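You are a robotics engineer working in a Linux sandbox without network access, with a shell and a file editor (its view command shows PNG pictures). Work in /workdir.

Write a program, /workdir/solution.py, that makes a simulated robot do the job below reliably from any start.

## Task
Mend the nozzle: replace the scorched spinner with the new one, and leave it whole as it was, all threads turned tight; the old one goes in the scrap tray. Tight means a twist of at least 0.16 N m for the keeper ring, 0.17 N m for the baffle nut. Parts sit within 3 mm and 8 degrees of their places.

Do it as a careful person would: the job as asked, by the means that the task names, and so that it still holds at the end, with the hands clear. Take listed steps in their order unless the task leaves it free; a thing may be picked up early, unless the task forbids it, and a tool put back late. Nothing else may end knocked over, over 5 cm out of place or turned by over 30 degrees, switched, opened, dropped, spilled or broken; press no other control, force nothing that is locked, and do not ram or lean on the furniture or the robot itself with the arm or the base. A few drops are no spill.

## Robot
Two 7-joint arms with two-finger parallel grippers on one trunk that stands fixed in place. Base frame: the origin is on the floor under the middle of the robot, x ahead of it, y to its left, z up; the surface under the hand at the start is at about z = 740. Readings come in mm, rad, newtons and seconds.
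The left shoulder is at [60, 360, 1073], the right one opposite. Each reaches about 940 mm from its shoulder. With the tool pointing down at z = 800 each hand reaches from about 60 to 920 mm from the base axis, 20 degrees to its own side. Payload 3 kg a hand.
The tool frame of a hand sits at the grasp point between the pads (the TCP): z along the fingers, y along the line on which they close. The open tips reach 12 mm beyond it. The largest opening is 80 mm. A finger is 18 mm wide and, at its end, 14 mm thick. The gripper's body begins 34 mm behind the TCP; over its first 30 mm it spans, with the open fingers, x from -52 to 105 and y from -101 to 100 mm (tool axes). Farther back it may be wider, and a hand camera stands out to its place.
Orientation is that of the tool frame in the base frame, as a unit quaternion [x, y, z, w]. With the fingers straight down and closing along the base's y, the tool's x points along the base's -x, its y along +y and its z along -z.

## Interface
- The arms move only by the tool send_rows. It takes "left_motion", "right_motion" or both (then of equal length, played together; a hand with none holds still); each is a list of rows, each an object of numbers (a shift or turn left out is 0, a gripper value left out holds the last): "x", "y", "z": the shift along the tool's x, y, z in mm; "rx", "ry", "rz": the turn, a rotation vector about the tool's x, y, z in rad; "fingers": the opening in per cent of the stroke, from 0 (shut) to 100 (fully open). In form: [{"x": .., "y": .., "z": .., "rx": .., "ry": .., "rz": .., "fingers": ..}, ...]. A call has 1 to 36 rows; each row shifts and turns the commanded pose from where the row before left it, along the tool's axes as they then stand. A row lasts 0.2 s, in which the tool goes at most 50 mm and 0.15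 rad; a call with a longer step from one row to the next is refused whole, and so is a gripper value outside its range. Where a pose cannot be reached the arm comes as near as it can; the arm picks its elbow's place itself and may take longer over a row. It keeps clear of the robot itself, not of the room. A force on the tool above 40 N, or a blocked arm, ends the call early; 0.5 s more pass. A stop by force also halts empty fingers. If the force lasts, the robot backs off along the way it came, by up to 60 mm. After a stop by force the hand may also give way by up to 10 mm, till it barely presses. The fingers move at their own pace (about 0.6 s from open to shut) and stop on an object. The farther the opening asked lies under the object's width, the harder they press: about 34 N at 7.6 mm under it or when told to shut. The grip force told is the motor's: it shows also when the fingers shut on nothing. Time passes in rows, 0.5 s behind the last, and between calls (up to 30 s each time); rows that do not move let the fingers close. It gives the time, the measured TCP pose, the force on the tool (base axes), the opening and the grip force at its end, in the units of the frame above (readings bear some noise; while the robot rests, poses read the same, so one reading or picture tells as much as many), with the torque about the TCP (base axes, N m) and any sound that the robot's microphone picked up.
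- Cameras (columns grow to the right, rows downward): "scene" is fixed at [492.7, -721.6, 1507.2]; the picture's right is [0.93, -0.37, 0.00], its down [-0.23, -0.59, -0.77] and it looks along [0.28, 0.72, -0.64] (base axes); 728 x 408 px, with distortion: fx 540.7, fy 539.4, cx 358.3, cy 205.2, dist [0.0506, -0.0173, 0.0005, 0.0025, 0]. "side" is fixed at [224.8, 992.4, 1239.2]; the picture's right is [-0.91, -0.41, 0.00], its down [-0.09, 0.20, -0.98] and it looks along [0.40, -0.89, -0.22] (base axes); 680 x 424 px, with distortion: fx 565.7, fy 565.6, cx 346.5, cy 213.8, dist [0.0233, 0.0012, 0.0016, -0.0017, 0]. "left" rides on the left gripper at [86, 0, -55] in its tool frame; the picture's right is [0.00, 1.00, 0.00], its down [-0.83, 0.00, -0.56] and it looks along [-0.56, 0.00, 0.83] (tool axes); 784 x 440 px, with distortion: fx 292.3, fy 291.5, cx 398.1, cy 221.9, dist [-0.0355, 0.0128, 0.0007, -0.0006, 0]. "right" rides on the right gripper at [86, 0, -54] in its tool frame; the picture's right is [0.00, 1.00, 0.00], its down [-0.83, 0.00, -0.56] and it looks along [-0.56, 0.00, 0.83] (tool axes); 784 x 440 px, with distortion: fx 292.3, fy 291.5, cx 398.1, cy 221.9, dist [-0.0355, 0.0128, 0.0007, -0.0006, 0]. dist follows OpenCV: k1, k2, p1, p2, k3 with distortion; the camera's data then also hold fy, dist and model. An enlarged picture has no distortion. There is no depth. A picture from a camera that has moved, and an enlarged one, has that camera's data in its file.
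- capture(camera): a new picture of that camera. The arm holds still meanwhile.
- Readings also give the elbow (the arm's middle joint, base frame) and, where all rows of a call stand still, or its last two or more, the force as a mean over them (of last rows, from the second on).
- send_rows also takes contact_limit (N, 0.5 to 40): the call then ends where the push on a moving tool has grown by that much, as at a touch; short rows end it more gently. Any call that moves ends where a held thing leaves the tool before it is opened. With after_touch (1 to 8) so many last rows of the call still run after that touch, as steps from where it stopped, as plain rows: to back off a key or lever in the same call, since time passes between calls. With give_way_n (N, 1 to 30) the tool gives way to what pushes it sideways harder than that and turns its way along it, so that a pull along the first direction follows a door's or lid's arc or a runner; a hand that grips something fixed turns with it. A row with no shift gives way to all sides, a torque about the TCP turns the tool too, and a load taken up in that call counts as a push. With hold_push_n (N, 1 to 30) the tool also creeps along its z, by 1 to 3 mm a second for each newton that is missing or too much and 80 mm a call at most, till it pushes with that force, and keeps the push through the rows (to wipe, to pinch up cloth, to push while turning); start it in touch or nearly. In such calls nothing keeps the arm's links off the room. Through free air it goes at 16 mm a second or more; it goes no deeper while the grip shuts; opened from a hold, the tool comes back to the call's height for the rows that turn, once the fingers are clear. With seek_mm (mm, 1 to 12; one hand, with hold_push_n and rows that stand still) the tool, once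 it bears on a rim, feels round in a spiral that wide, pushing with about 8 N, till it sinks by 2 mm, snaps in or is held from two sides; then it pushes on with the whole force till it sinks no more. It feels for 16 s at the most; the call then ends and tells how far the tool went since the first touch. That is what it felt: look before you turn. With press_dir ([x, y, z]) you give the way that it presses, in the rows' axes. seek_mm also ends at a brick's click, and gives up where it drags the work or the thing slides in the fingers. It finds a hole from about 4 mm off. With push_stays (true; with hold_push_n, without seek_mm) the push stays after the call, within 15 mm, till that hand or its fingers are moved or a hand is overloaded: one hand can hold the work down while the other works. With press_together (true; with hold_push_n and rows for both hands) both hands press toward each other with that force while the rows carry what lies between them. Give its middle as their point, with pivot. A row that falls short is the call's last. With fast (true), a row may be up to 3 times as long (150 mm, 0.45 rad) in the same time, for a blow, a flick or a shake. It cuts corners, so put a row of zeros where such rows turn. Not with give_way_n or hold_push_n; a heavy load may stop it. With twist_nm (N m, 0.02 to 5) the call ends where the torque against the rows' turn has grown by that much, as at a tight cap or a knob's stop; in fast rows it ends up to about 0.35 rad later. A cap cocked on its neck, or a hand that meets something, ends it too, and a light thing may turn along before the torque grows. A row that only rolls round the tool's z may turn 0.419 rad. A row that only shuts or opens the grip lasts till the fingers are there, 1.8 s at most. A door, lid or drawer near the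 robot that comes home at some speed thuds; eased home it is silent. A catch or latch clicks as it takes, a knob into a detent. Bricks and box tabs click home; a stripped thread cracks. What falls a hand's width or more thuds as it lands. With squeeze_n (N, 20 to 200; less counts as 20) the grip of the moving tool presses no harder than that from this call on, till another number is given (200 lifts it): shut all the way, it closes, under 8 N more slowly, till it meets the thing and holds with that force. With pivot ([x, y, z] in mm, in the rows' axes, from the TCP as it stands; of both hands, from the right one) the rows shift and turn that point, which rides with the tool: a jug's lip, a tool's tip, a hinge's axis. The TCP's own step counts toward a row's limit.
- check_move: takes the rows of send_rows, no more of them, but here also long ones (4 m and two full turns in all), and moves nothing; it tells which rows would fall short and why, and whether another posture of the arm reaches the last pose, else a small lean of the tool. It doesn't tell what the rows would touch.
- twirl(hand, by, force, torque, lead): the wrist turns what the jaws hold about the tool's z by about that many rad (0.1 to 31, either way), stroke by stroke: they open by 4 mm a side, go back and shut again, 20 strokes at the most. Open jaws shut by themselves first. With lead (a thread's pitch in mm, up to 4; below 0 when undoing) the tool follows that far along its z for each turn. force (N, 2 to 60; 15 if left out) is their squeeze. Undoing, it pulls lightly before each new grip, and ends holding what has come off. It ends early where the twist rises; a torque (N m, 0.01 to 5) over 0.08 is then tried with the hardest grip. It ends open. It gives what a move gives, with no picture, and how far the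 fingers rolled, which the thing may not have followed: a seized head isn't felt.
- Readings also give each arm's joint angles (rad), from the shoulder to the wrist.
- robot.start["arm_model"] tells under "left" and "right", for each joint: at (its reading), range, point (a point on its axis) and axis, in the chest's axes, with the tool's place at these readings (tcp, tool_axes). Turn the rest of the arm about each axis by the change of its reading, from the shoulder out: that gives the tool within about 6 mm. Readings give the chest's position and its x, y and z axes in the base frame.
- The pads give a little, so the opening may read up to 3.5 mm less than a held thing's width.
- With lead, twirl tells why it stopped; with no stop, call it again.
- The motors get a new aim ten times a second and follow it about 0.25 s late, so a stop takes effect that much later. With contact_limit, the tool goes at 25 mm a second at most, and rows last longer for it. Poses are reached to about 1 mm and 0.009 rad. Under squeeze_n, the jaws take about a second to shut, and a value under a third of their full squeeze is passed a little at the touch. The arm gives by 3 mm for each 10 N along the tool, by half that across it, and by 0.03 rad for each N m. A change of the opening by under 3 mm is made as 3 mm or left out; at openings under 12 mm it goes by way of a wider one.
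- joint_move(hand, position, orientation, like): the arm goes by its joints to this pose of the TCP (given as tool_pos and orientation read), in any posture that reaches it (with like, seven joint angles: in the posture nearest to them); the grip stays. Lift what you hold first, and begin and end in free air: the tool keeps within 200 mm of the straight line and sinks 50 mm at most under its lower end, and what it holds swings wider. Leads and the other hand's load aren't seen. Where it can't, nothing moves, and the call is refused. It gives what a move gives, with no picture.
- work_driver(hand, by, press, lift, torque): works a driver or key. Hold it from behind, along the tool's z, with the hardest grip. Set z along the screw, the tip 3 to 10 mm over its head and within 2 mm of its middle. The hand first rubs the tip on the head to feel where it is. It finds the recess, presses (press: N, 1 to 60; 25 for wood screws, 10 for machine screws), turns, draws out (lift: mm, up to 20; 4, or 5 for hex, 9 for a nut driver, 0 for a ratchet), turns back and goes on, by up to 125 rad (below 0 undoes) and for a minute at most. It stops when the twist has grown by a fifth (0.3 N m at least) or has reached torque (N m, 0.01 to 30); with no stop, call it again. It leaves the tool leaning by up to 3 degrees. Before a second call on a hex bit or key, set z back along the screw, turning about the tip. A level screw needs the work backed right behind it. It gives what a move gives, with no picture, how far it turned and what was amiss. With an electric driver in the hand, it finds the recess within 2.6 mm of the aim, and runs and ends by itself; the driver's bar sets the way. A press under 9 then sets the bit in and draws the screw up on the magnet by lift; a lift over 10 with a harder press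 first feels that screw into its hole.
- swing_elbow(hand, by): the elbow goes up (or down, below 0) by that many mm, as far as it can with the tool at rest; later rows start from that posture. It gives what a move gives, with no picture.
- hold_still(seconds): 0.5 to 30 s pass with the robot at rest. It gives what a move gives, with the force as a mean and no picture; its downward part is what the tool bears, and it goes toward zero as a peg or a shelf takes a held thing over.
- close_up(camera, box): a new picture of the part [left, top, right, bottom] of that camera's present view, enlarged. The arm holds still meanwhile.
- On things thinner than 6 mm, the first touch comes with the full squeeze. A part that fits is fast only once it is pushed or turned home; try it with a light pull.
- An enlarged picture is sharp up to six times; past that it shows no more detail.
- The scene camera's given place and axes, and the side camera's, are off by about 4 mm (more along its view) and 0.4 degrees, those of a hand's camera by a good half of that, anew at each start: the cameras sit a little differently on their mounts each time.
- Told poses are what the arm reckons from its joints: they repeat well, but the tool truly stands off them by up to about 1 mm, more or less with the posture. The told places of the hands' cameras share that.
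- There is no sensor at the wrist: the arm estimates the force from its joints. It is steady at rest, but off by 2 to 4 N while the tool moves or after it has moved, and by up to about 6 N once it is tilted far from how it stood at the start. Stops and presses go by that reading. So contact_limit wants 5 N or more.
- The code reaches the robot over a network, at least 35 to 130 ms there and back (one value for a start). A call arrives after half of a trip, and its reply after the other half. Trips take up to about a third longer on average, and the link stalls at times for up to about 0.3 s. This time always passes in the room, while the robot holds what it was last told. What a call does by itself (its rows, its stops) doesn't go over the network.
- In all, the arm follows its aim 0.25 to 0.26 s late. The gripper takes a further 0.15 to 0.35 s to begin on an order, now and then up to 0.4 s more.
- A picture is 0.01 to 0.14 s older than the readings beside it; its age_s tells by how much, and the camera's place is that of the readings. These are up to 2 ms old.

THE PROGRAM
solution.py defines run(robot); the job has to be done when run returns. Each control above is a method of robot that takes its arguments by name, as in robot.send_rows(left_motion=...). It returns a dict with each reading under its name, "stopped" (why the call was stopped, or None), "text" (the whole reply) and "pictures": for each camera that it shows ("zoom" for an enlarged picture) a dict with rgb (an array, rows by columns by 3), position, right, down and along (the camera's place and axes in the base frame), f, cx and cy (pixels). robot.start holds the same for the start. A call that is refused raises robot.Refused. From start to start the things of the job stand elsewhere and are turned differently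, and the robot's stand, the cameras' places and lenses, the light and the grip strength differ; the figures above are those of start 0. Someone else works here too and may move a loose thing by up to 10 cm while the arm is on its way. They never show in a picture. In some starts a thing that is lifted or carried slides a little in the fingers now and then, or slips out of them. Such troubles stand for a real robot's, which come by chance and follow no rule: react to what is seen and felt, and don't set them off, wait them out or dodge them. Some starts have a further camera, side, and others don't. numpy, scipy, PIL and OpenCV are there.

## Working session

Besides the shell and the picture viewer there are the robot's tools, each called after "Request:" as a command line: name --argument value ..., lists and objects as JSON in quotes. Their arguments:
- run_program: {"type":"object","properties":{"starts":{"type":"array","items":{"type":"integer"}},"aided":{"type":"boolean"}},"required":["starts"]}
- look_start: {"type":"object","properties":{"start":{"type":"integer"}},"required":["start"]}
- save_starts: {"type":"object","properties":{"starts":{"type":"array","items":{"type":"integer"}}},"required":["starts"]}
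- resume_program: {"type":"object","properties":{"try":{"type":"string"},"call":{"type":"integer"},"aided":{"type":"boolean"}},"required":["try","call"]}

Start 0 reads:
time: 0.0
left_tool_pos: [639.3, 163.1, 1208.8]
left_orientation: [0.0, 1.0, 0.0, 0.0]
left_ft_force: [0.0, 0.0, 0.0]
left_wrist_torque: [0.0, 0.0, 0.0]
left_finger_gap: 80.0
left_finger_force: 0.0
left_joint angles: [0.237, 0.168, 0.101, 1.499, -0.017, 1.475, 0.339]
left_elbow: [188.2, 320.1, 1371.1]
right_tool_pos: [503.2, -304.2, 1195.2]
right_orientation: [0.0, 1.0, 0.0, 0.0]
right_ft_force: [0.0, 0.0, 0.0]
right_wrist_torque: [0.0, 0.0, 0.0]
right_finger_gap: 80.0
right_finger_force: 0.0
right_joint angles: [0.035, -0.361, 0.077, 2.131, 0.028, 1.37, 0.101]
right_elbow: [25.1, -354.8, 1398.0]
chest position: [-0.0, -0.0, 1072.9]
chest axes: [[1.0, 0.0, 0.0], [0.0, 1.0, 0.0], [0.0, 0.0, 1.0]]
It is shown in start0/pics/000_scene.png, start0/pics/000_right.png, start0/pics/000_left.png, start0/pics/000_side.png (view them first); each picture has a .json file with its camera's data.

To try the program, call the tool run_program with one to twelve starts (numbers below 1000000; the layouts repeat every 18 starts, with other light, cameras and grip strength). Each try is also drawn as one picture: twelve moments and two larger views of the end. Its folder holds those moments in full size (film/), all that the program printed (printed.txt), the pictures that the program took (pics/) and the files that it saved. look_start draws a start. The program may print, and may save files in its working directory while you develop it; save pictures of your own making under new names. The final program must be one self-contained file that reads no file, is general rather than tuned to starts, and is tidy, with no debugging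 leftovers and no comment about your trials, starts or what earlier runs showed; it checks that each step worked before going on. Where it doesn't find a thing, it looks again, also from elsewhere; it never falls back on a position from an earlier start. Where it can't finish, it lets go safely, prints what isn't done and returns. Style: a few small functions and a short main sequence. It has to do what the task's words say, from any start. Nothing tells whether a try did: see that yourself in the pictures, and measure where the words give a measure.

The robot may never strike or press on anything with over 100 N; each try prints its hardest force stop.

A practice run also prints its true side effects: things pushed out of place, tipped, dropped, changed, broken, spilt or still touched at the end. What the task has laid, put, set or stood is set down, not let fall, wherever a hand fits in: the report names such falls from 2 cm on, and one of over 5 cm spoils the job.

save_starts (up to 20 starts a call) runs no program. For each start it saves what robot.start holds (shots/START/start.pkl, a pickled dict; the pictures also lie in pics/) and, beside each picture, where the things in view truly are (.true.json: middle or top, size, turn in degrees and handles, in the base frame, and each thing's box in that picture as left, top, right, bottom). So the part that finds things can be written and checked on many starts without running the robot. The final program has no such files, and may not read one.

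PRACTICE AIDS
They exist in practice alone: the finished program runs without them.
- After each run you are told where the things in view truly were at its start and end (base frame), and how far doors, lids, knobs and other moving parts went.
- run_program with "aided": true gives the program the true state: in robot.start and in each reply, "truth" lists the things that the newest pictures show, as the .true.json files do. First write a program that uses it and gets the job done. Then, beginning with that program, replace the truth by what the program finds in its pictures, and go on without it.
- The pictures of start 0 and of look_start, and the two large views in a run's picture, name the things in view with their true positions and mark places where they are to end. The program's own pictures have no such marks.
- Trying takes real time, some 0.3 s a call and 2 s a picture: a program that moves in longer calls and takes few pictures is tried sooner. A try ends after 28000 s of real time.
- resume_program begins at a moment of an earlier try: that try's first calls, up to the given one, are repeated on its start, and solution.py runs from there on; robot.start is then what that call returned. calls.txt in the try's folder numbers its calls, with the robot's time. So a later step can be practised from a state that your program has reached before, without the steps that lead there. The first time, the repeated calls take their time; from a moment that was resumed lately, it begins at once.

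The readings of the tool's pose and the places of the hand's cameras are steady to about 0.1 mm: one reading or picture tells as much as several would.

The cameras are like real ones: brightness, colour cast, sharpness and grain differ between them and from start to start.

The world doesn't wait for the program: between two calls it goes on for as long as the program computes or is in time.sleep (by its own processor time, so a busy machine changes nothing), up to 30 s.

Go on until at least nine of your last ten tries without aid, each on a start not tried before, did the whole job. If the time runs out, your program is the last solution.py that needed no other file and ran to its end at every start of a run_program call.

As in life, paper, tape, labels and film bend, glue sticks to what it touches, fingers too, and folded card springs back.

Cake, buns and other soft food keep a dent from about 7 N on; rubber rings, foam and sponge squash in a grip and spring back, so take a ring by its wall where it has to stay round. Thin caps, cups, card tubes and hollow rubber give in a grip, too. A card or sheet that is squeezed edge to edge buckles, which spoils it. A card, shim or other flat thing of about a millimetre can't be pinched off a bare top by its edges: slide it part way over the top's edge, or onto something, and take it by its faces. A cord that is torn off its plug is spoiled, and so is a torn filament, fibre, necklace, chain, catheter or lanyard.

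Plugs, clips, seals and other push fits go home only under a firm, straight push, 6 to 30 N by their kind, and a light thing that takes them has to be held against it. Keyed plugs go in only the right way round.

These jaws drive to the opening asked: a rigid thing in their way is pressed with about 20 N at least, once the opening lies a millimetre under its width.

```bash
cd /workdir; ls -laR . | head -50; for f in start0/pics/*.json; do echo $f; cat $f; echo; done; nproc; python3 -c "import sys,cv2,numpy,scipy;print(sys.version,cv2.__version__,numpy.__version__,scipy.__version__)"
```

```text
.:
total 16
drwxr-xr-x  4 agent agent 4096 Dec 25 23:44 .
drwxr-xr-x 22 root  root  4096 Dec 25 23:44 ..
drwxr-xr-x  2 agent agent 4096 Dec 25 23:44 pics
drwxr-xr-x  3 agent agent 4096 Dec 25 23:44 start0

./pics:
total 8
drwxr-xr-x 2 agent agent 4096 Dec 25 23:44 .
drwxr-xr-x 4 agent agent 4096 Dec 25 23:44 ..

./start0:
total 12
drwxr-xr-x 3 agent agent 4096 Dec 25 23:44 .
drwxr-xr-x 4 agent agent 4096 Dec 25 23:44 ..
drwxr-xr-x 2 agent agent 4096 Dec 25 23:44 pics

./start0/pics:
total 1632
drwxr-xr-x 2 agent agent   4096 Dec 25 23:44 .
drwxr-xr-x 3 agent agent   4096 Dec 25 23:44 ..
-rw-r--r-- 1 agent agent    273 Jan  1  1970 000_left.json
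-rw-r--r-- 1 agent agent 411324 Jan  1  1970 000_left.png
-rw-r--r-- 1 agent agent    271 Jan  1  1970 000_right.json
-rw-r--r-- 1 agent agent 388713 Jan  1  1970 000_right.png
-rw-r--r-- 1 agent agent    275 Jan  1  1970 000_scene.json
-rw-r--r-- 1 agent agent 471756 Jan  1  1970 000_scene.png
-rw-r--r-- 1 agent agent    275 Jan  1  1970 000_side.json
-rw-r--r-- 1 agent agent 366580 Jan  1  1970 000_side.png
start0/pics/000_left.json
{"position": [553.5, 163.2, 1264.5], "right": [-0.0005, 1.0, 0.0011], "down": [0.8271, -0.0001, 0.5621], "along": [0.5621, 0.0013, -0.8271], "f": 292.3, "cx": 398.1, "cy": 221.9, "fy": 291.5, "dist": [-0.0355, 0.0128, 0.0007, -0.0006, 0], "model": "radial", "age_s": 0.099}
start0/pics/000_right.json
{"position": [417.8, -304.4, 1249.8], "right": [-0.0, 1.0, 0.0008], "down": [0.8266, -0.0004, 0.5627], "along": [0.5627, 0.0006, -0.8266], "f": 292.3, "cx": 398.1, "cy": 221.9, "fy": 291.5, "dist": [-0.0355, 0.0128, 0.0007, -0.0006, 0], "model": "radial", "age_s": 0.126}
start0/pics/000_scene.json
{"position": [492.7, -721.6, 1507.2], "right": [0.9298, -0.3682, 0.0], "down": [-0.2341, -0.5911, -0.7719], "along": [0.2842, 0.7176, -0.6358], "f": 540.7, "cx": 358.3, "cy": 205.2, "fy": 539.4, "dist": [0.0506, -0.0173, 0.0005, 0.0025, 0], "model": "radial", "age_s": 0.111}
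start0/pics/000_side.json
{"position": [224.8, 992.4, 1239.2], "right": [-0.9127, -0.4086, 0.0], "down": [-0.0892, 0.1994, -0.9759], "along": [0.3987, -0.8907, -0.2184], "f": 565.7, "cx": 346.5, "cy": 213.8, "fy": 565.6, "dist": [0.0233, 0.0012, 0.0016, -0.0017, 0], "model": "radial", "age_s": 0.099}
2
3.13.15 (main, Aug  5 2026, 12:25:43) [GCC 15.3.0] 4.12.0 2.3.5 1.16.1
```

View /workdir/start0/pics/000_scene.png

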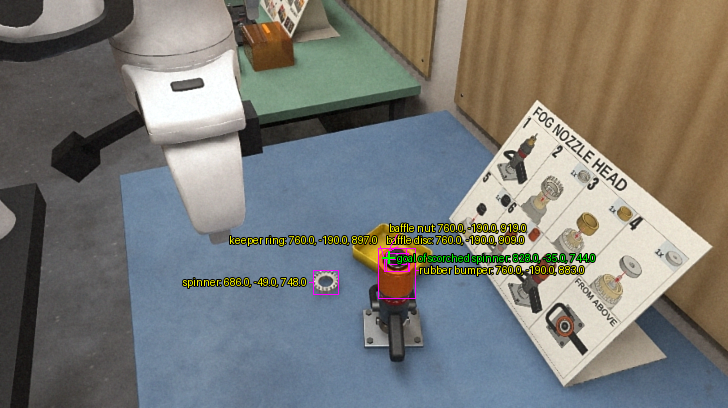

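View /workdir/start0/pics/000_right.png

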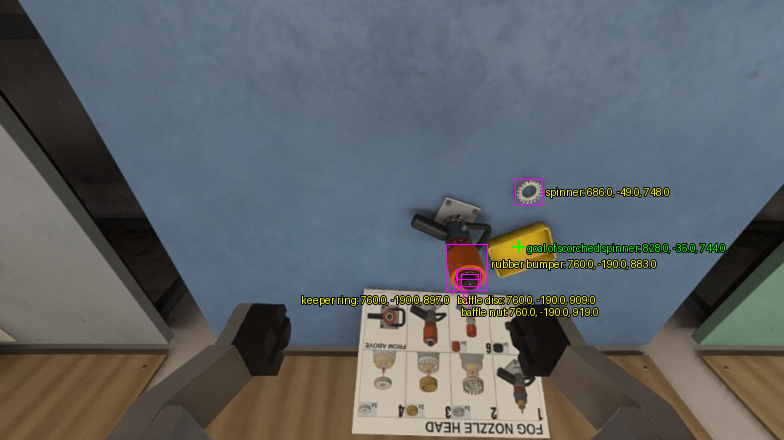

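View /workdir/start0/pics/000_left.png

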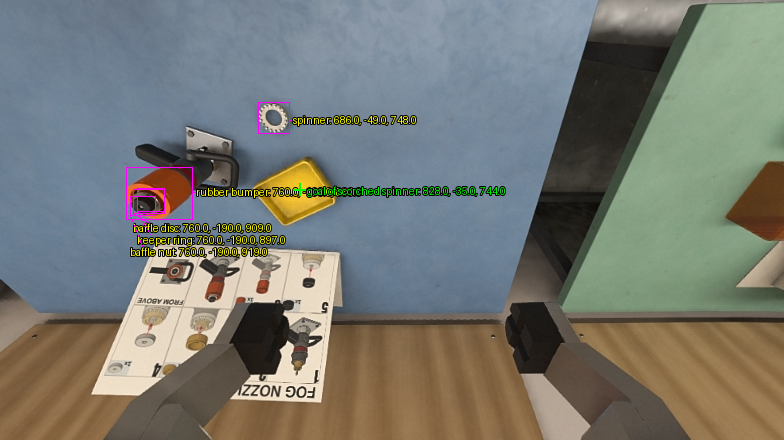

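View /workdir/start0/pics/000_side.png

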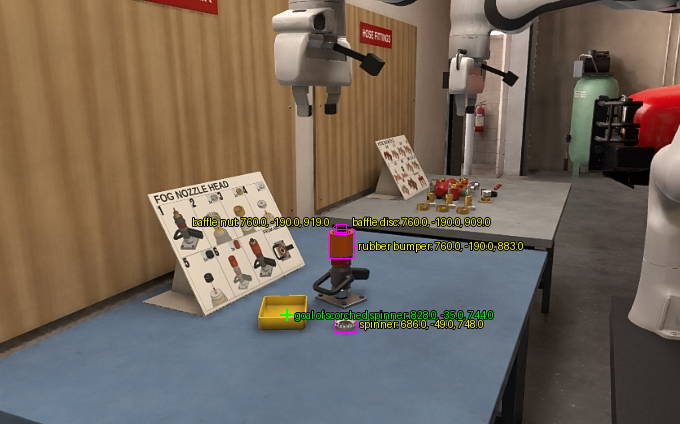

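Request:
save_starts --starts '[0,1,2,3,4,5,6,7,8,9,10,11,12,13,14,15,16,17]'

```text
shots/0: start.pkl, pics/000_scene.true.json, pics/000_right.true.json, pics/000_left.true.json, pics/000_side.true.json
shots/1: start.pkl, pics/000_scene.true.json, pics/000_right.true.json, pics/000_left.true.json, pics/000_side.true.json
shots/2: start.pkl, pics/000_scene.true.json, pics/000_right.true.json, pics/000_left.true.json, pics/000_side.true.json
shots/3: start.pkl, pics/000_scene.true.json, pics/000_right.true.json, pics/000_left.true.json, pics/000_side.true.json
shots/4: start.pkl, pics/000_scene.true.json, pics/000_right.true.json, pics/000_left.true.json, pics/000_side.true.json
shots/5: start.pkl, pics/000_scene.true.json, pics/000_right.true.json, pics/000_left.true.json, pics/000_side.true.json
shots/6: start.pkl, pics/000_scene.true.json, pics/000_right.true.json, pics/000_left.true.json, pics/000_side.true.json
shots/7: start.pkl, pics/000_scene.true.json, pics/000_right.true.json, pics/000_left.true.json, pics/000_side.true.json
shots/8: start.pkl, pics/000_scene.true.json, pics/000_right.true.json, pics/000_left.true.json, pics/000_side.true.json
shots/9: start.pkl, pics/000_scene.true.json, pics/000_right.true.json, pics/000_left.true.json, pics/000_side.true.json
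shots/10: start.pkl, pics/000_scene.true.json, pics/000_right.true.json, pics/000_left.true.json, pics/000_side.true.json
shots/11: start.pkl, pics/000_scene.true.json, pics/000_right.true.json, pics/000_left.true.json, pics/000_side.true.json
shots/12: start.pkl, pics/000_scene.true.json, pics/000_right.true.json, pics/000_left.true.json, pics/000_side.true.json
shots/13: start.pkl, pics/000_scene.true.json, pics/000_right.true.json, pics/000_left.true.json, pics/000_side.true.json
shots/14: start.pkl, pics/000_scene.true.json, pics/000_right.true.json, pics/000_left.true.json, pics/000_side.true.json
shots/15: start.pkl, pics/000_scene.true.json, pics/000_right.true.json, pics/000_left.true.json, pics/000_side.true.json
shots/16: start.pkl, pics/000_scene.true.json, pics/000_right.true.json, pics/000_left.true.json, pics/000_side.true.json
shots/17: start.pkl, pics/000_scene.true.json, pics/000_right.true.json, pics/000_left.true.json, pics/000_side.true.json
```

```bash
cd /workdir; ls -R shots | head -40; cat shots/0/pics/*true.json
```

```text
shots:
0
1
10
11
12
13
14
15
16
17
2
3
4
5
6
7
8
9

shots/0:
pics
start.pkl

shots/0/pics:
000_left.json
000_left.png
000_left.true.json
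000_right.json
000_right.png
000_right.true.json
000_scene.json
000_scene.png
000_scene.true.json
000_side.json
000_side.png
000_side.true.json

shots/1:
pics
{"time_s": 0.0, "things": [{"name": "spinner", "centre": [686.0, -49.0, 748.0], "size": [47.0, 47.0, 16.0], "yaw": -42.0, "tilt": 0, "foot_top_z": [740.0, 756.0], "box": [258, 102, 289, 133]}, {"name": "baffle disc", "centre": [760.0, -190.0, 909.0], "size": [35.0, 35.0, 8.0], "yaw": -20.0, "tilt": 0, "foot_top_z": [905.0, 913.0], "box": [133, 189, 164, 213]}, {"name": "keeper ring", "centre": [760.0, -190.0, 897.0], "size": [38.0, 38.0, 15.0], "yaw": -20.0, "tilt": 0, "foot_top_z": [889.0, 905.0], "box": [137, 188, 164, 211]}, {"name": "baffle nut", "centre": [760.0, -190.0, 919.0], "size": [25.0, 25.0, 12.0], "yaw": -20.0, "tilt": 0, "foot_top_z": [913.0, 925.0], "box": [130, 196, 155, 215]}, {"name": "rubber bumper", "centre": [760.0, -190.0, 883.0], "size": [59.0, 59.0, 54.0], "yaw": -20.0, "tilt": 0, "foot_top_z": [856.0, 910.0], "box": [126, 167, 192, 219]}, {"name": "scrap", "top": [828.0, -35.0, 744.0], "size": [124.0, 94.0], "yaw": 116.0}]}{"time_s": 0.0, "things": [{"name": "spinner", "centre": [686.0, -49.0, 748.0], "size": [47.0, 47.0, 16.0], "yaw": -42.0, "tilt": 0, "foot_top_z": [740.0, 756.0], "box": [515, 179, 542, 204]}, {"name": "baffle disc", "centre": [760.0, -190.0, 909.0], "size": [35.0, 35.0, 8.0], "yaw": -20.0, "tilt": 0, "foot_top_z": [905.0, 913.0], "box": [457, 269, 480, 286]}, {"name": "keeper ring", "centre": [760.0, -190.0, 897.0], "size": [38.0, 38.0, 15.0], "yaw": -20.0, "tilt": 0, "foot_top_z": [889.0, 905.0], "box": [456, 269, 480, 279]}, {"name": "baffle nut", "centre": [760.0, -190.0, 919.0], "size": [25.0, 25.0, 12.0], "yaw": -20.0, "tilt": 0, "foot_top_z": [913.0, 925.0], "box":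 [461, 274, 478, 290]}, {"name": "rubber bumper", "centre": [760.0, -190.0, 883.0], "size": [59.0, 59.0, 54.0], "yaw": -20.0, "tilt": 0, "foot_top_z": [856.0, 910.0], "box": [446, 244, 487, 290]}, {"name": "scrap", "top": [828.0, -35.0, 744.0], "size": [124.0, 94.0], "yaw": 116.0}]}{"time_s": 0.0, "things": [{"name": "spinner", "centre": [686.0, -49.0, 748.0], "size": [47.0, 47.0, 16.0], "yaw": -42.0, "tilt": 0, "foot_top_z": [740.0, 756.0], "box": [313, 270, 338, 294]}, {"name": "baffle disc", "centre": [760.0, -190.0, 909.0], "size": [35.0, 35.0, 8.0], "yaw": -20.0, "tilt": 0, "foot_top_z": [905.0, 913.0], "box": [386, 253, 408, 271]}, {"name": "keeper ring", "centre": [760.0, -190.0, 897.0], "size": [38.0, 38.0, 15.0], "yaw": -20.0, "tilt": 0, "foot_top_z": [889.0, 905.0], "box": [384, 259, 409, 271]}, {"name": "baffle nut", "centre": [760.0, -190.0, 919.0], "size": [25.0, 25.0, 12.0], "yaw": -20.0, "tilt": 0, "foot_top_z": [913.0, 925.0], "box": [389, 248, 406, 264]}, {"name": "rubber bumper", "centre": [760.0, -190.0, 883.0], "size": [59.0, 59.0, 54.0], "yaw": -20.0, "tilt": 0, "foot_top_z": [856.0, 910.0], "box": [378, 248, 415, 298]}, {"name": "scrap", "top": [828.0, -35.0, 744.0], "size": [124.0, 94.0], "yaw": 116.0}]}{"time_s": 0.0, "things": [{"name": "spinner", "centre": [686.0, -49.0, 748.0], "size": [47.0, 47.0, 16.0], "yaw": -42.0, "tilt": 0, "foot_top_z": [740.0, 756.0], "box": [334, 316, 356, 332]}, {"name": "baffle disc", "centre": [760.0, -190.0, 909.0], "size": [35.0, 35.0, 8.0], "yaw": -20.0, "tilt": 0, "foot_top_z": [905.0, 913.0], "box": [334, 229, 348, 234]}, {"name": "keeper ring", "centre": [760.0, -190.0, 897.0], "size": [38.0, 38.0, 15.0], "yaw": -20.0, "tilt": 0, "foot_top_z": [889.0, 905.0]}, {"name": "baffle nut", "centre": [760.0, -190.0, 919.0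], "size": [25.0, 25.0, 12.0], "yaw": -20.0, "tilt": 0, "foot_top_z": [913.0, 925.0], "box": [336, 224, 346, 232]}, {"name": "rubber bumper", "centre": [760.0, -190.0, 883.0], "size": [59.0, 59.0, 54.0], "yaw": -20.0, "tilt": 0, "foot_top_z": [856.0, 910.0], "box": [329, 229, 354, 258]}, {"name": "scrap", "top": [828.0, -35.0, 744.0], "size": [124.0, 94.0], "yaw": 116.0}]}
```

```bash
cd /workdir; cat > t1.py <<'E'
import json,glob,pickle,numpy as np
from PIL import Image
for s in range(18):
    d=pickle.load(open(f'shots/{s}/start.pkl','rb'))
    th={}
    for f in glob.glob(f'shots/{s}/pics/*true.json'):
        for t in json.load(open(f))['things']: th[t['name']]=t
    print(s,list(d['pictures']),d['left_tool_pos'],d['right_tool_pos'], d['chest position'] if 'chest position' in d else '')
    for n,t in sorted(th.items()):
        print('    ',n,{k:v for k,v in t.items() if k not in('name','box')})
d=pickle.load(open(f'shots/0/start.pkl','rb'))
for k,v in d.items():
    if k!='pictures': print(k,v)
print({k:(v if k!='rgb' else v.shape) for k,v in d['pictures']['left'].items()})
ims=[Image.open(f'shots/{s}/pics/000_scene.png').resize((640,360)) for s in range(18)]
for k in range(2):
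    M=Image.new('RGB',(1920,1080))
    for i in range(9): M.paste(ims[k*9+i],((i%3)*640,(i//3)*360))
    M.save(f'pics/m_scene{k}.png')
E
python3 t1.py
```

```text
0 ['scene', 'right', 'left', 'side'] [639.3, 163.1, 1208.8] [503.2, -304.2, 1195.2] [-0.0, -0.0, 1072.9]
     baffle disc {'centre': [760.0, -190.0, 909.0], 'size': [35.0, 35.0, 8.0], 'yaw': -20.0, 'tilt': 0, 'foot_top_z': [905.0, 913.0]}
     baffle nut {'centre': [760.0, -190.0, 919.0], 'size': [25.0, 25.0, 12.0], 'yaw': -20.0, 'tilt': 0, 'foot_top_z': [913.0, 925.0]}
     keeper ring {'centre': [760.0, -190.0, 897.0], 'size': [38.0, 38.0, 15.0], 'yaw': -20.0, 'tilt': 0, 'foot_top_z': [889.0, 905.0]}
     rubber bumper {'centre': [760.0, -190.0, 883.0], 'size': [59.0, 59.0, 54.0], 'yaw': -20.0, 'tilt': 0, 'foot_top_z': [856.0, 910.0]}
     scrap {'top': [828.0, -35.0, 744.0], 'size': [124.0, 94.0], 'yaw': 116.0}
     spinner {'centre': [686.0, -49.0, 748.0], 'size': [47.0, 47.0, 16.0], 'yaw': -42.0, 'tilt': 0, 'foot_top_z': [740.0, 756.0]}
1 ['scene', 'right', 'left', 'side'] [592.9, 183.1, 1149.8] [483.6, -186.3, 1108.4] [0.2, 0.1, 1073.0]
     baffle disc {'centre': [660.0, -40.0, 909.0], 'size': [35.0, 35.0, 8.0], 'yaw': -20.0, 'tilt': 0, 'foot_top_z': [905.0, 913.0]}
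     baffle nut {'centre': [660.0, -40.0, 919.0], 'size': [25.0, 25.0, 12.0], 'yaw': -20.0, 'tilt': 0, 'foot_top_z': [913.0, 925.0]}
     keeper ring {'centre': [660.0, -40.0, 897.0], 'size': [38.0, 38.0, 15.0], 'yaw': -20.0, 'tilt': 0, 'foot_top_z': [889.0, 905.0]}
     rubber bumper {'centre': [660.0, -40.0, 883.0], 'size': [59.0, 59.0, 54.0], 'yaw': -20.0, 'tilt': 0, 'foot_top_z': [856.0, 910.0]}
     scrap {'top': [549.0, 99.0, 744.0], 'size': [124.0, 94.0], 'yaw': -51.0}
     scrap tray {'centre': [549.0, 99.0, 755.0], 'size': [130.0, 100.0, 30.0], 'yaw': -51.0, 'tilt': 0, 'foot_top_z': [740.0, 770.0]}
     spinner {'centre': [618.0, -155.0, 748.0], 'size': [47.0, 47.0, 16.0], 'yaw': 56.0, 'tilt': 0, 'foot_top_z': [740.0, 756.0]}
2 ['scene', 'right', 'left', 'side'] [644.5, 156.0, 1132.6] [474.4, -285.5, 1140.7] [-0.0, -0.0, 1073.0]
     baffle disc {'centre': [660.0, -140.0, 909.0], 'size': [35.0, 35.0, 8.0], 'yaw': -20.0, 'tilt': 0, 'foot_top_z': [905.0, 913.0]}
     baffle nut {'centre': [660.0, -140.0, 919.0], 'size': [25.0, 25.0, 12.0], 'yaw': -20.0, 'tilt': 0, 'foot_top_z': [913.0, 925.0]}
     keeper ring {'centre': [660.0, -140.0, 897.0], 'size': [38.0, 38.0, 15.0], 'yaw': -20.0, 'tilt': 0, 'foot_top_z': [889.0, 905.0]}
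     rubber bumper {'centre': [660.0, -140.0, 883.0], 'size': [59.0, 59.0, 54.0], 'yaw': -20.0, 'tilt': 0, 'foot_top_z': [856.0, 910.0]}
     scrap {'top': [788.0, 103.0, 744.0], 'size': [124.0, 94.0], 'yaw': -65.0}
     scrap tray {'centre': [788.0, 103.0, 755.0], 'size': [130.0, 100.0, 30.0], 'yaw': -65.0, 'tilt': 0, 'foot_top_z': [740.0, 770.0]}
     spinner {'centre': [653.0, -28.0, 748.0], 'size': [47.0, 47.0, 16.0], 'yaw': -59.0, 'tilt': 0, 'foot_top_z': [740.0, 756.0]}
3 ['scene', 'right', 'left', 'side'] [584.1, 147.6, 1174.4] [618.8, -299.8, 1194.7] [0.0, 0.1, 1072.8]
     baffle disc {'centre': [760.0, -140.0, 909.0], 'size': [35.0, 35.0, 8.0], 'yaw': -20.0, 'tilt': 0, 'foot_top_z': [905.0, 913.0]}
     baffle nut {'centre': [760.0, -140.0, 919.0], 'size': [25.0, 25.0, 12.0], 'yaw': -20.0, 'tilt': 0, 'foot_top_z': [913.0, 925.0]}
     keeper ring {'centre': [760.0, -140.0, 897.0], 'size': [38.0, 38.0, 15.0], 'yaw': -20.0, 'tilt': 0, 'foot_top_z': [889.0, 905.0]}
     rubber bumper {'centre': [760.0, -140.0, 883.0], 'size': [59.0, 59.0, 54.0], 'yaw': -20.0, 'tilt': 0, 'foot_top_z': [856.0, 910.0]}
     scrap {'top': [802.0, 82.0, 744.0], 'size': [124.0, 94.0], 'yaw': 155.0}
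     spinner {'centre': [651.0, 12.0, 748.0], 'size': [47.0, 47.0, 16.0], 'yaw': 10.0, 'tilt': 0, 'foot_top_z': [740.0, 756.0]}
4 ['scene', 'right', 'left', 'side'] [647.4, 187.0, 1139.9] [588.0, -300.5, 1122.3] [-0.1, -0.1, 1072.9]
     baffle disc {'centre': [660.0, -140.0, 909.0], 'size': [35.0, 35.0, 8.0], 'yaw': -20.0, 'tilt': 0, 'foot_top_z': [905.0, 913.0]}
     baffle nut {'centre': [660.0, -140.0, 919.0], 'size': [25.0, 25.0, 12.0], 'yaw': -20.0, 'tilt': 0, 'foot_top_z': [913.0, 925.0]}
     keeper ring {'centre': [660.0, -140.0, 897.0], 'size': [38.0, 38.0, 15.0], 'yaw': -20.0, 'tilt': 0, 'foot_top_z': [889.0, 905.0]}
     rubber bumper {'centre': [660.0, -140.0, 883.0], 'size': [59.0, 59.0, 54.0], 'yaw': -20.0, 'tilt': 0, 'foot_top_z': [856.0, 910.0]}
     scrap {'top': [721.0, 114.0, 744.0], 'size': [124.0, 94.0], 'yaw': -103.0}
     scrap tray {'centre': [721.0, 114.0, 755.0], 'size': [130.0, 100.0, 30.0], 'yaw': -103.0, 'tilt': 0, 'foot_top_z': [740.0, 770.0]}
     spinner {'centre': [712.0, -22.0, 748.0], 'size': [47.0, 47.0, 16.0], 'yaw': -113.0, 'tilt': 0, 'foot_top_z': [740.0, 756.0]}
5 ['scene', 'right', 'left', 'side'] [656.7, 212.5, 1194.9] [527.4, -248.3, 1189.5] [-0.0, -0.1, 1073.0]
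     baffle disc {'centre': [710.0, -140.0, 909.0], 'size': [35.0, 35.0, 8.0], 'yaw': -20.0, 'tilt': 0, 'foot_top_z': [905.0, 913.0]}
     baffle nut {'centre': [710.0, -140.0, 919.0], 'size': [25.0, 25.0, 12.0], 'yaw': -20.0, 'tilt': 0, 'foot_top_z': [913.0, 925.0]}
     keeper ring {'centre': [710.0, -140.0, 897.0], 'size': [38.0, 38.0, 15.0], 'yaw': -20.0, 'tilt': 0, 'foot_top_z': [889.0, 905.0]}
     rubber bumper {'centre': [710.0, -140.0, 883.0], 'size': [59.0, 59.0, 54.0], 'yaw': -20.0, 'tilt': 0, 'foot_top_z': [856.0, 910.0]}
     scrap {'top': [575.0, 9.0, 744.0], 'size': [124.0, 94.0], 'yaw': 135.0}
     spinner {'centre': [743.0, -38.0, 748.0], 'size': [47.0, 47.0, 16.0], 'yaw': -11.0, 'tilt': 0, 'foot_top_z': [740.0, 756.0]}
6 ['scene', 'right', 'left', 'side'] [676.0, 171.4, 1181.7] [548.4, -294.8, 1176.0] [-0.1, 0.1, 1073.0]
     baffle disc {'centre': [760.0, -90.0, 909.0], 'size': [35.0, 35.0, 8.0], 'yaw': -20.0, 'tilt': 0, 'foot_top_z': [905.0, 913.0]}
     baffle nut {'centre': [760.0, -90.0, 919.0], 'size': [25.0, 25.0, 12.0], 'yaw': -20.0, 'tilt': 0, 'foot_top_z': [913.0, 925.0]}
     keeper ring {'centre': [760.0, -90.0, 897.0], 'size': [38.0, 38.0, 15.0], 'yaw': -20.0, 'tilt': 0, 'foot_top_z': [889.0, 905.0]}
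     rubber bumper {'centre': [760.0, -90.0, 883.0], 'size': [59.0, 59.0, 54.0], 'yaw': -20.0, 'tilt': 0, 'foot_top_z': [856.0, 910.0]}
     scrap {'top': [746.0, 65.0, 744.0], 'size': [124.0, 94.0], 'yaw': -100.0}
     spinner {'centre': [547.0, 13.0, 748.0], 'size': [47.0, 47.0, 16.0], 'yaw': 163.0, 'tilt': 0, 'foot_top_z': [740.0, 756.0]}
7 ['scene', 'right', 'left', 'side'] [638.0, 254.0, 1172.3] [447.6, -259.8, 1132.7] [0.0, -0.1, 1073.2]
     baffle disc {'centre': [760.0, -90.0, 909.0], 'size': [35.0, 35.0, 8.0], 'yaw': -20.0, 'tilt': 0, 'foot_top_z': [905.0, 913.0]}
     baffle nut {'centre': [760.0, -90.0, 919.0], 'size': [25.0, 25.0, 12.0], 'yaw': -20.0, 'tilt': 0, 'foot_top_z': [913.0, 925.0]}
     keeper ring {'centre': [760.0, -90.0, 897.0], 'size': [38.0, 38.0, 15.0], 'yaw': -20.0, 'tilt': 0, 'foot_top_z': [889.0, 905.0]}
     rubber bumper {'centre': [760.0, -90.0, 883.0], 'size': [59.0, 59.0, 54.0], 'yaw': -20.0, 'tilt': 0, 'foot_top_z': [856.0, 910.0]}
     scrap {'top': [596.0, 117.0, 744.0], 'size': [124.0, 94.0], 'yaw': 18.0}
     scrap tray {'centre': [596.0, 117.0, 755.0], 'size': [130.0, 100.0, 30.0], 'yaw': 18.0, 'tilt': 0, 'foot_top_z': [740.0, 770.0]}
     spinner {'centre': [694.0, -162.0, 748.0], 'size': [47.0, 47.0, 16.0], 'yaw': 35.0, 'tilt': 0, 'foot_top_z': [740.0, 756.0]}
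8 ['scene', 'right', 'left', 'side'] [524.6, 312.4, 1156.0] [558.2, -197.4, 1120.2] [-0.2, 0.0, 1073.2]
     baffle disc {'centre': [660.0, 10.0, 909.0], 'size': [35.0, 35.0, 8.0], 'yaw': -20.0, 'tilt': 0, 'foot_top_z': [905.0, 913.0]}
     baffle nut {'centre': [660.0, 10.0, 919.0], 'size': [25.0, 25.0, 12.0], 'yaw': -20.0, 'tilt': 0, 'foot_top_z': [913.0, 925.0]}
     keeper ring {'centre': [660.0, 10.0, 897.0], 'size': [38.0, 38.0, 15.0], 'yaw': -20.0, 'tilt': 0, 'foot_top_z': [889.0, 905.0]}
     rubber bumper {'centre': [660.0, 10.0, 883.0], 'size': [59.0, 59.0, 54.0], 'yaw': -20.0, 'tilt': 0, 'foot_top_z': [856.0, 910.0]}
     scrap {'top': [717.0, 167.0, 744.0], 'size': [124.0, 94.0], 'yaw': -170.0}
     spinner {'centre': [473.0, 128.0, 748.0], 'size': [47.0, 47.0, 16.0], 'yaw': 109.0, 'tilt': 0, 'foot_top_z': [740.0, 756.0]}
9 ['scene', 'right', 'left', 'side'] [575.3, 112.4, 1109.7] [560.0, -405.4, 1129.1] [0.1, -0.1, 1073.0]
     baffle disc {'centre': [660.0, -190.0, 909.0], 'size': [35.0, 35.0, 8.0], 'yaw': -20.0, 'tilt': 0, 'foot_top_z': [905.0, 913.0]}
     baffle nut {'centre': [660.0, -190.0, 919.0], 'size': [25.0, 25.0, 12.0], 'yaw': -20.0, 'tilt': 0, 'foot_top_z': [913.0, 925.0]}
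     keeper ring {'centre': [660.0, -190.0, 897.0], 'size': [38.0, 38.0, 15.0], 'yaw': -20.0, 'tilt': 0, 'foot_top_z': [889.0, 905.0]}
     rubber bumper {'centre': [660.0, -190.0, 883.0], 'size': [59.0, 59.0, 54.0], 'yaw': -20.0, 'tilt': 0, 'foot_top_z': [856.0, 910.0]}
     scrap {'top': [814.0, 48.0, 744.0], 'size': [124.0, 94.0], 'yaw': -63.0}
     scrap tray {'centre': [814.0, 48.0, 755.0], 'size': [130.0, 100.0, 30.0], 'yaw': -63.0, 'tilt': 0, 'foot_top_z': [740.0, 770.0]}
     spinner {'centre': [567.0, -103.0, 748.0], 'size': [47.0, 47.0, 16.0], 'yaw': 20.0, 'tilt': 0, 'foot_top_z': [740.0, 756.0]}
10 ['scene', 'right', 'left', 'side'] [664.9, 146.5, 1164.6] [540.9, -295.6, 1205.4] [-0.2, 0.0, 1073.1]
     baffle disc {'centre': [660.0, -140.0, 909.0], 'size': [35.0, 35.0, 8.0], 'yaw': -20.0, 'tilt': 0, 'foot_top_z': [905.0, 913.0]}
     baffle nut {'centre': [660.0, -140.0, 919.0], 'size': [25.0, 25.0, 12.0], 'yaw': -20.0, 'tilt': 0, 'foot_top_z': [913.0, 925.0]}
     keeper ring {'centre': [660.0, -140.0, 897.0], 'size': [38.0, 38.0, 15.0], 'yaw': -20.0, 'tilt': 0, 'foot_top_z': [889.0, 905.0]}
     rubber bumper {'centre': [660.0, -140.0, 883.0], 'size': [59.0, 59.0, 54.0], 'yaw': -20.0, 'tilt': 0, 'foot_top_z': [856.0, 910.0]}
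     scrap {'top': [707.0, 92.0, 744.0], 'size': [124.0, 94.0], 'yaw': -107.0}
     scrap tray {'centre': [707.0, 92.0, 755.0], 'size': [130.0, 100.0, 30.0], 'yaw': -107.0, 'tilt': 0, 'foot_top_z': [740.0, 770.0]}
     spinner {'centre': [548.0, -133.0, 748.0], 'size': [47.0, 47.0, 16.0], 'yaw': -115.0, 'tilt': 0, 'foot_top_z': [740.0, 756.0]}
11 ['scene', 'right', 'left', 'side'] [532.6, 216.5, 1155.7] [486.3, -248.6, 1126.9] [-0.0, 0.1, 1072.9]
     baffle disc {'centre': [760.0, -90.0, 909.0], 'size': [35.0, 35.0, 8.0], 'yaw': -20.0, 'tilt': 0, 'foot_top_z': [905.0, 913.0]}
     baffle nut {'centre': [760.0, -90.0, 919.0], 'size': [25.0, 25.0, 12.0], 'yaw': -20.0, 'tilt': 0, 'foot_top_z': [913.0, 925.0]}
     keeper ring {'centre': [760.0, -90.0, 897.0], 'size': [38.0, 38.0, 15.0], 'yaw': -20.0, 'tilt': 0, 'foot_top_z': [889.0, 905.0]}
     rubber bumper {'centre': [760.0, -90.0, 883.0], 'size': [59.0, 59.0, 54.0], 'yaw': -20.0, 'tilt': 0, 'foot_top_z': [856.0, 910.0]}
     scrap {'top': [752.0, 150.0, 744.0], 'size': [124.0, 94.0], 'yaw': -57.0}
     spinner {'centre': [774.0, -218.0, 748.0], 'size': [47.0, 47.0, 16.0], 'yaw': -48.0, 'tilt': 0, 'foot_top_z': [740.0, 756.0]}
12 ['scene', 'right', 'left', 'side'] [572.2, 243.0, 1105.7] [591.1, -229.5, 1151.3] [0.0, 0.1, 1073.0]
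     baffle disc {'centre': [660.0, -40.0, 909.0], 'size': [35.0, 35.0, 8.0], 'yaw': -20.0, 'tilt': 0, 'foot_top_z': [905.0, 913.0]}
     baffle nut {'centre': [660.0, -40.0, 919.0], 'size': [25.0, 25.0, 12.0], 'yaw': -20.0, 'tilt': 0, 'foot_top_z': [913.0, 925.0]}
     keeper ring {'centre': [660.0, -40.0, 897.0], 'size': [38.0, 38.0, 15.0], 'yaw': -20.0, 'tilt': 0, 'foot_top_z': [889.0, 905.0]}
     rubber bumper {'centre': [660.0, -40.0, 883.0], 'size': [59.0, 59.0, 54.0], 'yaw': -20.0, 'tilt': 0, 'foot_top_z': [856.0, 910.0]}
     scrap {'top': [728.0, 221.0, 744.0], 'size': [124.0, 94.0], 'yaw': -76.0}
     scrap tray {'centre': [728.0, 221.0, 755.0], 'size': [130.0, 100.0, 30.0], 'yaw': -76.0, 'tilt': 0, 'foot_top_z': [740.0, 770.0]}
     spinner {'centre': [517.0, 83.0, 748.0], 'size': [47.0, 47.0, 16.0], 'yaw': 5.0, 'tilt': 0, 'foot_top_z': [740.0, 756.0]}
13 ['scene', 'right', 'left', 'side'] [564.5, 248.8, 1107.4] [544.0, -195.5, 1144.2] [-0.2, -0.1, 1072.8]
     baffle disc {'centre': [660.0, -90.0, 909.0], 'size': [35.0, 35.0, 8.0], 'yaw': -20.0, 'tilt': 0, 'foot_top_z': [905.0, 913.0]}
     baffle nut {'centre': [660.0, -90.0, 919.0], 'size': [25.0, 25.0, 12.0], 'yaw': -20.0, 'tilt': 0, 'foot_top_z': [913.0, 925.0]}
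     keeper ring {'centre': [660.0, -90.0, 897.0], 'size': [38.0, 38.0, 15.0], 'yaw': -20.0, 'tilt': 0, 'foot_top_z': [889.0, 905.0]}
     rubber bumper {'centre': [660.0, -90.0, 883.0], 'size': [59.0, 59.0, 54.0], 'yaw': -20.0, 'tilt': 0, 'foot_top_z': [856.0, 910.0]}
     scrap {'top': [718.0, 156.0, 744.0], 'size': [124.0, 94.0], 'yaw': -110.0}
     scrap tray {'centre': [718.0, 156.0, 755.0], 'size': [130.0, 100.0, 30.0], 'yaw': -110.0, 'tilt': 0, 'foot_top_z': [740.0, 770.0]}
     spinner {'centre': [571.0, 131.0, 748.0], 'size': [47.0, 47.0, 16.0], 'yaw': 45.0, 'tilt': 0, 'foot_top_z': [740.0, 756.0]}
14 ['scene', 'right', 'left', 'side'] [544.3, 194.9, 1141.4] [502.6, -218.6, 1158.2] [0.1, -0.1, 1072.9]
     baffle disc {'centre': [710.0, -90.0, 909.0], 'size': [35.0, 35.0, 8.0], 'yaw': -20.0, 'tilt': 0, 'foot_top_z': [905.0, 913.0]}
     baffle nut {'centre': [710.0, -90.0, 919.0], 'size': [25.0, 25.0, 12.0], 'yaw': -20.0, 'tilt': 0, 'foot_top_z': [913.0, 925.0]}
     keeper ring {'centre': [710.0, -90.0, 897.0], 'size': [38.0, 38.0, 15.0], 'yaw': -20.0, 'tilt': 0, 'foot_top_z': [889.0, 905.0]}
     rubber bumper {'centre': [710.0, -90.0, 883.0], 'size': [59.0, 59.0, 54.0], 'yaw': -20.0, 'tilt': 0, 'foot_top_z': [856.0, 910.0]}
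     scrap {'top': [762.0, 192.0, 744.0], 'size': [124.0, 94.0], 'yaw': -58.0}
     scrap tray {'centre': [762.0, 192.0, 755.0], 'size': [130.0, 100.0, 30.0], 'yaw': -58.0, 'tilt': 0, 'foot_top_z': [740.0, 770.0]}
     spinner {'centre': [626.0, 7.0, 748.0], 'size': [47.0, 47.0, 16.0], 'yaw': -69.0, 'tilt': 0, 'foot_top_z': [740.0, 756.0]}
15 ['scene', 'right', 'left', 'side'] [334.3, 35.1, 1167.5] [423.3, -291.7, 1124.7] [-0.0, 0.1, 1072.9]
     baffle disc {'centre': [660.0, -190.0, 909.0], 'size': [35.0, 35.0, 8.0], 'yaw': -20.0, 'tilt': 0, 'foot_top_z': [905.0, 913.0]}
     baffle nut {'centre': [660.0, -190.0, 919.0], 'size': [25.0, 25.0, 12.0], 'yaw': -20.0, 'tilt': 0, 'foot_top_z': [913.0, 925.0]}
     keeper ring {'centre': [660.0, -190.0, 897.0], 'size': [38.0, 38.0, 15.0], 'yaw': -20.0, 'tilt': 0, 'foot_top_z': [889.0, 905.0]}
     rubber bumper {'centre': [660.0, -190.0, 883.0], 'size': [59.0, 59.0, 54.0], 'yaw': -20.0, 'tilt': 0, 'foot_top_z': [856.0, 910.0]}
     scrap {'top': [739.0, 68.0, 744.0], 'size': [124.0, 94.0], 'yaw': -70.0}
     spinner {'centre': [451.0, -130.0, 748.0], 'size': [47.0, 47.0, 16.0], 'yaw': 122.0, 'tilt': 0, 'foot_top_z': [740.0, 756.0]}
16 ['scene', 'right', 'left', 'side'] [509.7, 130.0, 1127.5] [544.8, -338.7, 1183.0] [0.1, 0.0, 1073.1]
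     baffle disc {'centre': [710.0, -90.0, 909.0], 'size': [35.0, 35.0, 8.0], 'yaw': -20.0, 'tilt': 0, 'foot_top_z': [905.0, 913.0]}
     baffle nut {'centre': [710.0, -90.0, 919.0], 'size': [25.0, 25.0, 12.0], 'yaw': -20.0, 'tilt': 0, 'foot_top_z': [913.0, 925.0]}
     keeper ring {'centre': [710.0, -90.0, 897.0], 'size': [38.0, 38.0, 15.0], 'yaw': -20.0, 'tilt': 0, 'foot_top_z': [889.0, 905.0]}
     rubber bumper {'centre': [710.0, -90.0, 883.0], 'size': [59.0, 59.0, 54.0], 'yaw': -20.0, 'tilt': 0, 'foot_top_z': [856.0, 910.0]}
     scrap {'top': [719.0, 81.0, 744.0], 'size': [124.0, 94.0], 'yaw': 103.0}
     scrap tray {'centre': [719.0, 81.0, 755.0], 'size': [130.0, 100.0, 30.0], 'yaw': 103.0, 'tilt': 0, 'foot_top_z': [740.0, 770.0]}
     spinner {'centre': [629.0, -176.0, 748.0], 'size': [47.0, 47.0, 16.0], 'yaw': -114.0, 'tilt': 0, 'foot_top_z': [740.0, 756.0]}
17 ['scene', 'right', 'left', 'side'] [645.3, 268.0, 1125.9] [619.7, -211.9, 1142.5] [-0.0, -0.0, 1073.0]
     baffle disc {'centre': [760.0, -40.0, 909.0], 'size': [35.0, 35.0, 8.0], 'yaw': -20.0, 'tilt': 0, 'foot_top_z': [905.0, 913.0]}
     baffle nut {'centre': [760.0, -40.0, 919.0], 'size': [25.0, 25.0, 12.0], 'yaw': -20.0, 'tilt': 0, 'foot_top_z': [913.0, 925.0]}
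     keeper ring {'centre': [760.0, -40.0, 897.0], 'size': [38.0, 38.0, 15.0], 'yaw': -20.0, 'tilt': 0, 'foot_top_z': [889.0, 905.0]}
     rubber bumper {'centre': [760.0, -40.0, 883.0], 'size': [59.0, 59.0, 54.0], 'yaw': -20.0, 'tilt': 0, 'foot_top_z': [856.0, 910.0]}
     scrap {'top': [804.0, 218.0, 744.0], 'size': [124.0, 94.0], 'yaw': -56.0}
     scrap tray {'centre': [804.0, 218.0, 755.0], 'size': [130.0, 100.0, 30.0], 'yaw': -56.0, 'tilt': 0, 'foot_top_z': [740.0, 770.0]}
     spinner {'centre': [697.0, 81.0, 748.0], 'size': [47.0, 47.0, 16.0], 'yaw': -50.0, 'tilt': 0, 'foot_top_z': [740.0, 756.0]}
stopped None
text time: 0.0
left_tool_pos: [639.3, 163.1, 1208.8]
left_orientation: [0.0, 1.0, 0.0, 0.0]
left_ft_force: [0.0, 0.0, 0.0]
left_wrist_torque: [0.0, 0.0, 0.0]
left_finger_gap: 80.0
left_finger_force: 0.0
left_joint angles: [0.237, 0.168, 0.101, 1.499, -0.017, 1.475, 0.339]
left_elbow: [188.2, 320.1, 1371.1]
right_tool_pos: [503.2, -304.2, 1195.2]
right_orientation: [0.0, 1.0, 0.0, 0.0]
right_ft_force: [0.0, 0.0, 0.0]
right_wrist_torque: [0.0, 0.0, 0.0]
right_finger_gap: 80.0
right_finger_force: 0.0
right_joint angles: [0.035, -0.361, 0.077, 2.131, 0.028, 1.37, 0.101]
right_elbow: [25.1, -354.8, 1398.0]
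chest position: [-0.0, -0.0, 1072.9]
chest axes: [[1.0, 0.0, 0.0], [0.0, 1.0, 0.0], [0.0, 0.0, 1.0]]
time 0.0
left_tool_pos [639.3, 163.1, 1208.8]
left_orientation [0.0, 1.0, 0.0, 0.0]
left_ft_force [0.0, 0.0, 0.0]
left_wrist_torque [0.0, 0.0, 0.0]
left_finger_gap 80.0
left_finger_force 0.0
left_joint angles [0.237, 0.168, 0.101, 1.499, -0.017, 1.475, 0.339]
left_elbow [188.2, 320.1, 1371.1]
right_tool_pos [503.2, -304.2, 1195.2]
right_orientation [0.0, 1.0, 0.0, 0.0]
right_ft_force [0.0, 0.0, 0.0]
right_wrist_torque [0.0, 0.0, 0.0]
right_finger_gap 80.0
right_finger_force 0.0
right_joint angles [0.035, -0.361, 0.077, 2.131, 0.028, 1.37, 0.101]
right_elbow [25.1, -354.8, 1398.0]
chest position [-0.0, -0.0, 1072.9]
chest axes [[1.0, 0.0, 0.0], [0.0, 1.0, 0.0], [0.0, 0.0, 1.0]]
arm_model {'left': {'at': [0.23719, 0.16808, 0.10123, 1.50011, -0.01693, 1.47498, 0.33894], 'range': [[-2.86234, 2.86234], [-1.72788, 1.72788], [-2.86234, 2.86234], [0.10472, 3.03687], [-2.86234, 2.86234], [-0.57596, 3.12414], [-3.64774, 2.07694]], 'point': [[60.0, 360.0, 0.0], [60.0, 360.0, 0.0], [111.4, 347.6, 311.5], [188.1, 320.5, 297.8], [556.6, 192.2, 342.9], [556.6, 192.2, 342.9], [639.5, 163.0, 235.8]], 'axis': [[0.0, 0.0, -1.0], [0.2349, 0.972, 0.0], [-0.1627, 0.0393, -0.9859], [0.3305, 0.9436, -0.0169], [-0.9388, 0.3306, 0.0964], [0.3321, 0.9432, -0.0001], [0.0008, -0.0002, 1.0]], 'slides': [False, False, False, False, False, False, False], 'tcp': [639.4, 163.0, 135.8], 'tool_axes': [[-1.0, -0.0003, 0.0008], [-0.0003, 1.0, 0.0002], [-0.0008, 0.0002, -1.0]]}, 'right': {'at': [0.03508, -0.36163, 0.07627, 2.1314, 0.02723, 1.37096, 0.10088], 'range': [[-2.86234, 2.86234], [-1.72788, 1.72788], [-2.86234, 2.86234], [0.10472, 3.03687], [-2.86234, 2.86234], [-0.57596, 3.12414], [-3.64774, 2.07694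]], 'point': [[60.0, -360.0, 0.0], [60.0, -360.0, 0.0], [-51.7, -363.9, 295.6], [24.9, -354.9, 324.7], [415.4, -313.1, 329.3], [415.4, -313.1, 329.3], [503.0, -304.2, 222.3]], 'axis': [[0.0, 0.0, 1.0], [-0.0352, 0.9994, 0.0], [-0.3536, -0.0124, 0.9353], [-0.1063, 0.994, -0.027], [0.9751, 0.0989, -0.1985], [-0.1009, 0.9949, -0.0002], [0.0, -0.0002, -1.0]], 'slides': [False, False, False, False, False, False, False], 'tcp': [503.0, -304.2, 122.3], 'tool_axes': [[-1.0, -0.0002, 0.0], [-0.0002, 1.0, -0.0002], [0.0, -0.0002, -1.0]]}}
{'position': array([ 553.5,  163.2, 1264.5]), 'right': array([-5.0e-04,  1.0e+00,  1.1e-03]), 'down': array([ 8.271e-01, -1.000e-04,  5.621e-01]), 'along': array([ 0.5621,  0.0013, -0.8271]), 'f': 292.3, 'cx': 398.1, 'cy': 221.9, 'fy': 291.5, 'dist': array([-0.0355,  0.0128,  0.0007, -0.0006,  0.    ]), 'model': 'radial', 'age_s': 0.099, 'rgb': (440, 784, 3)}
```

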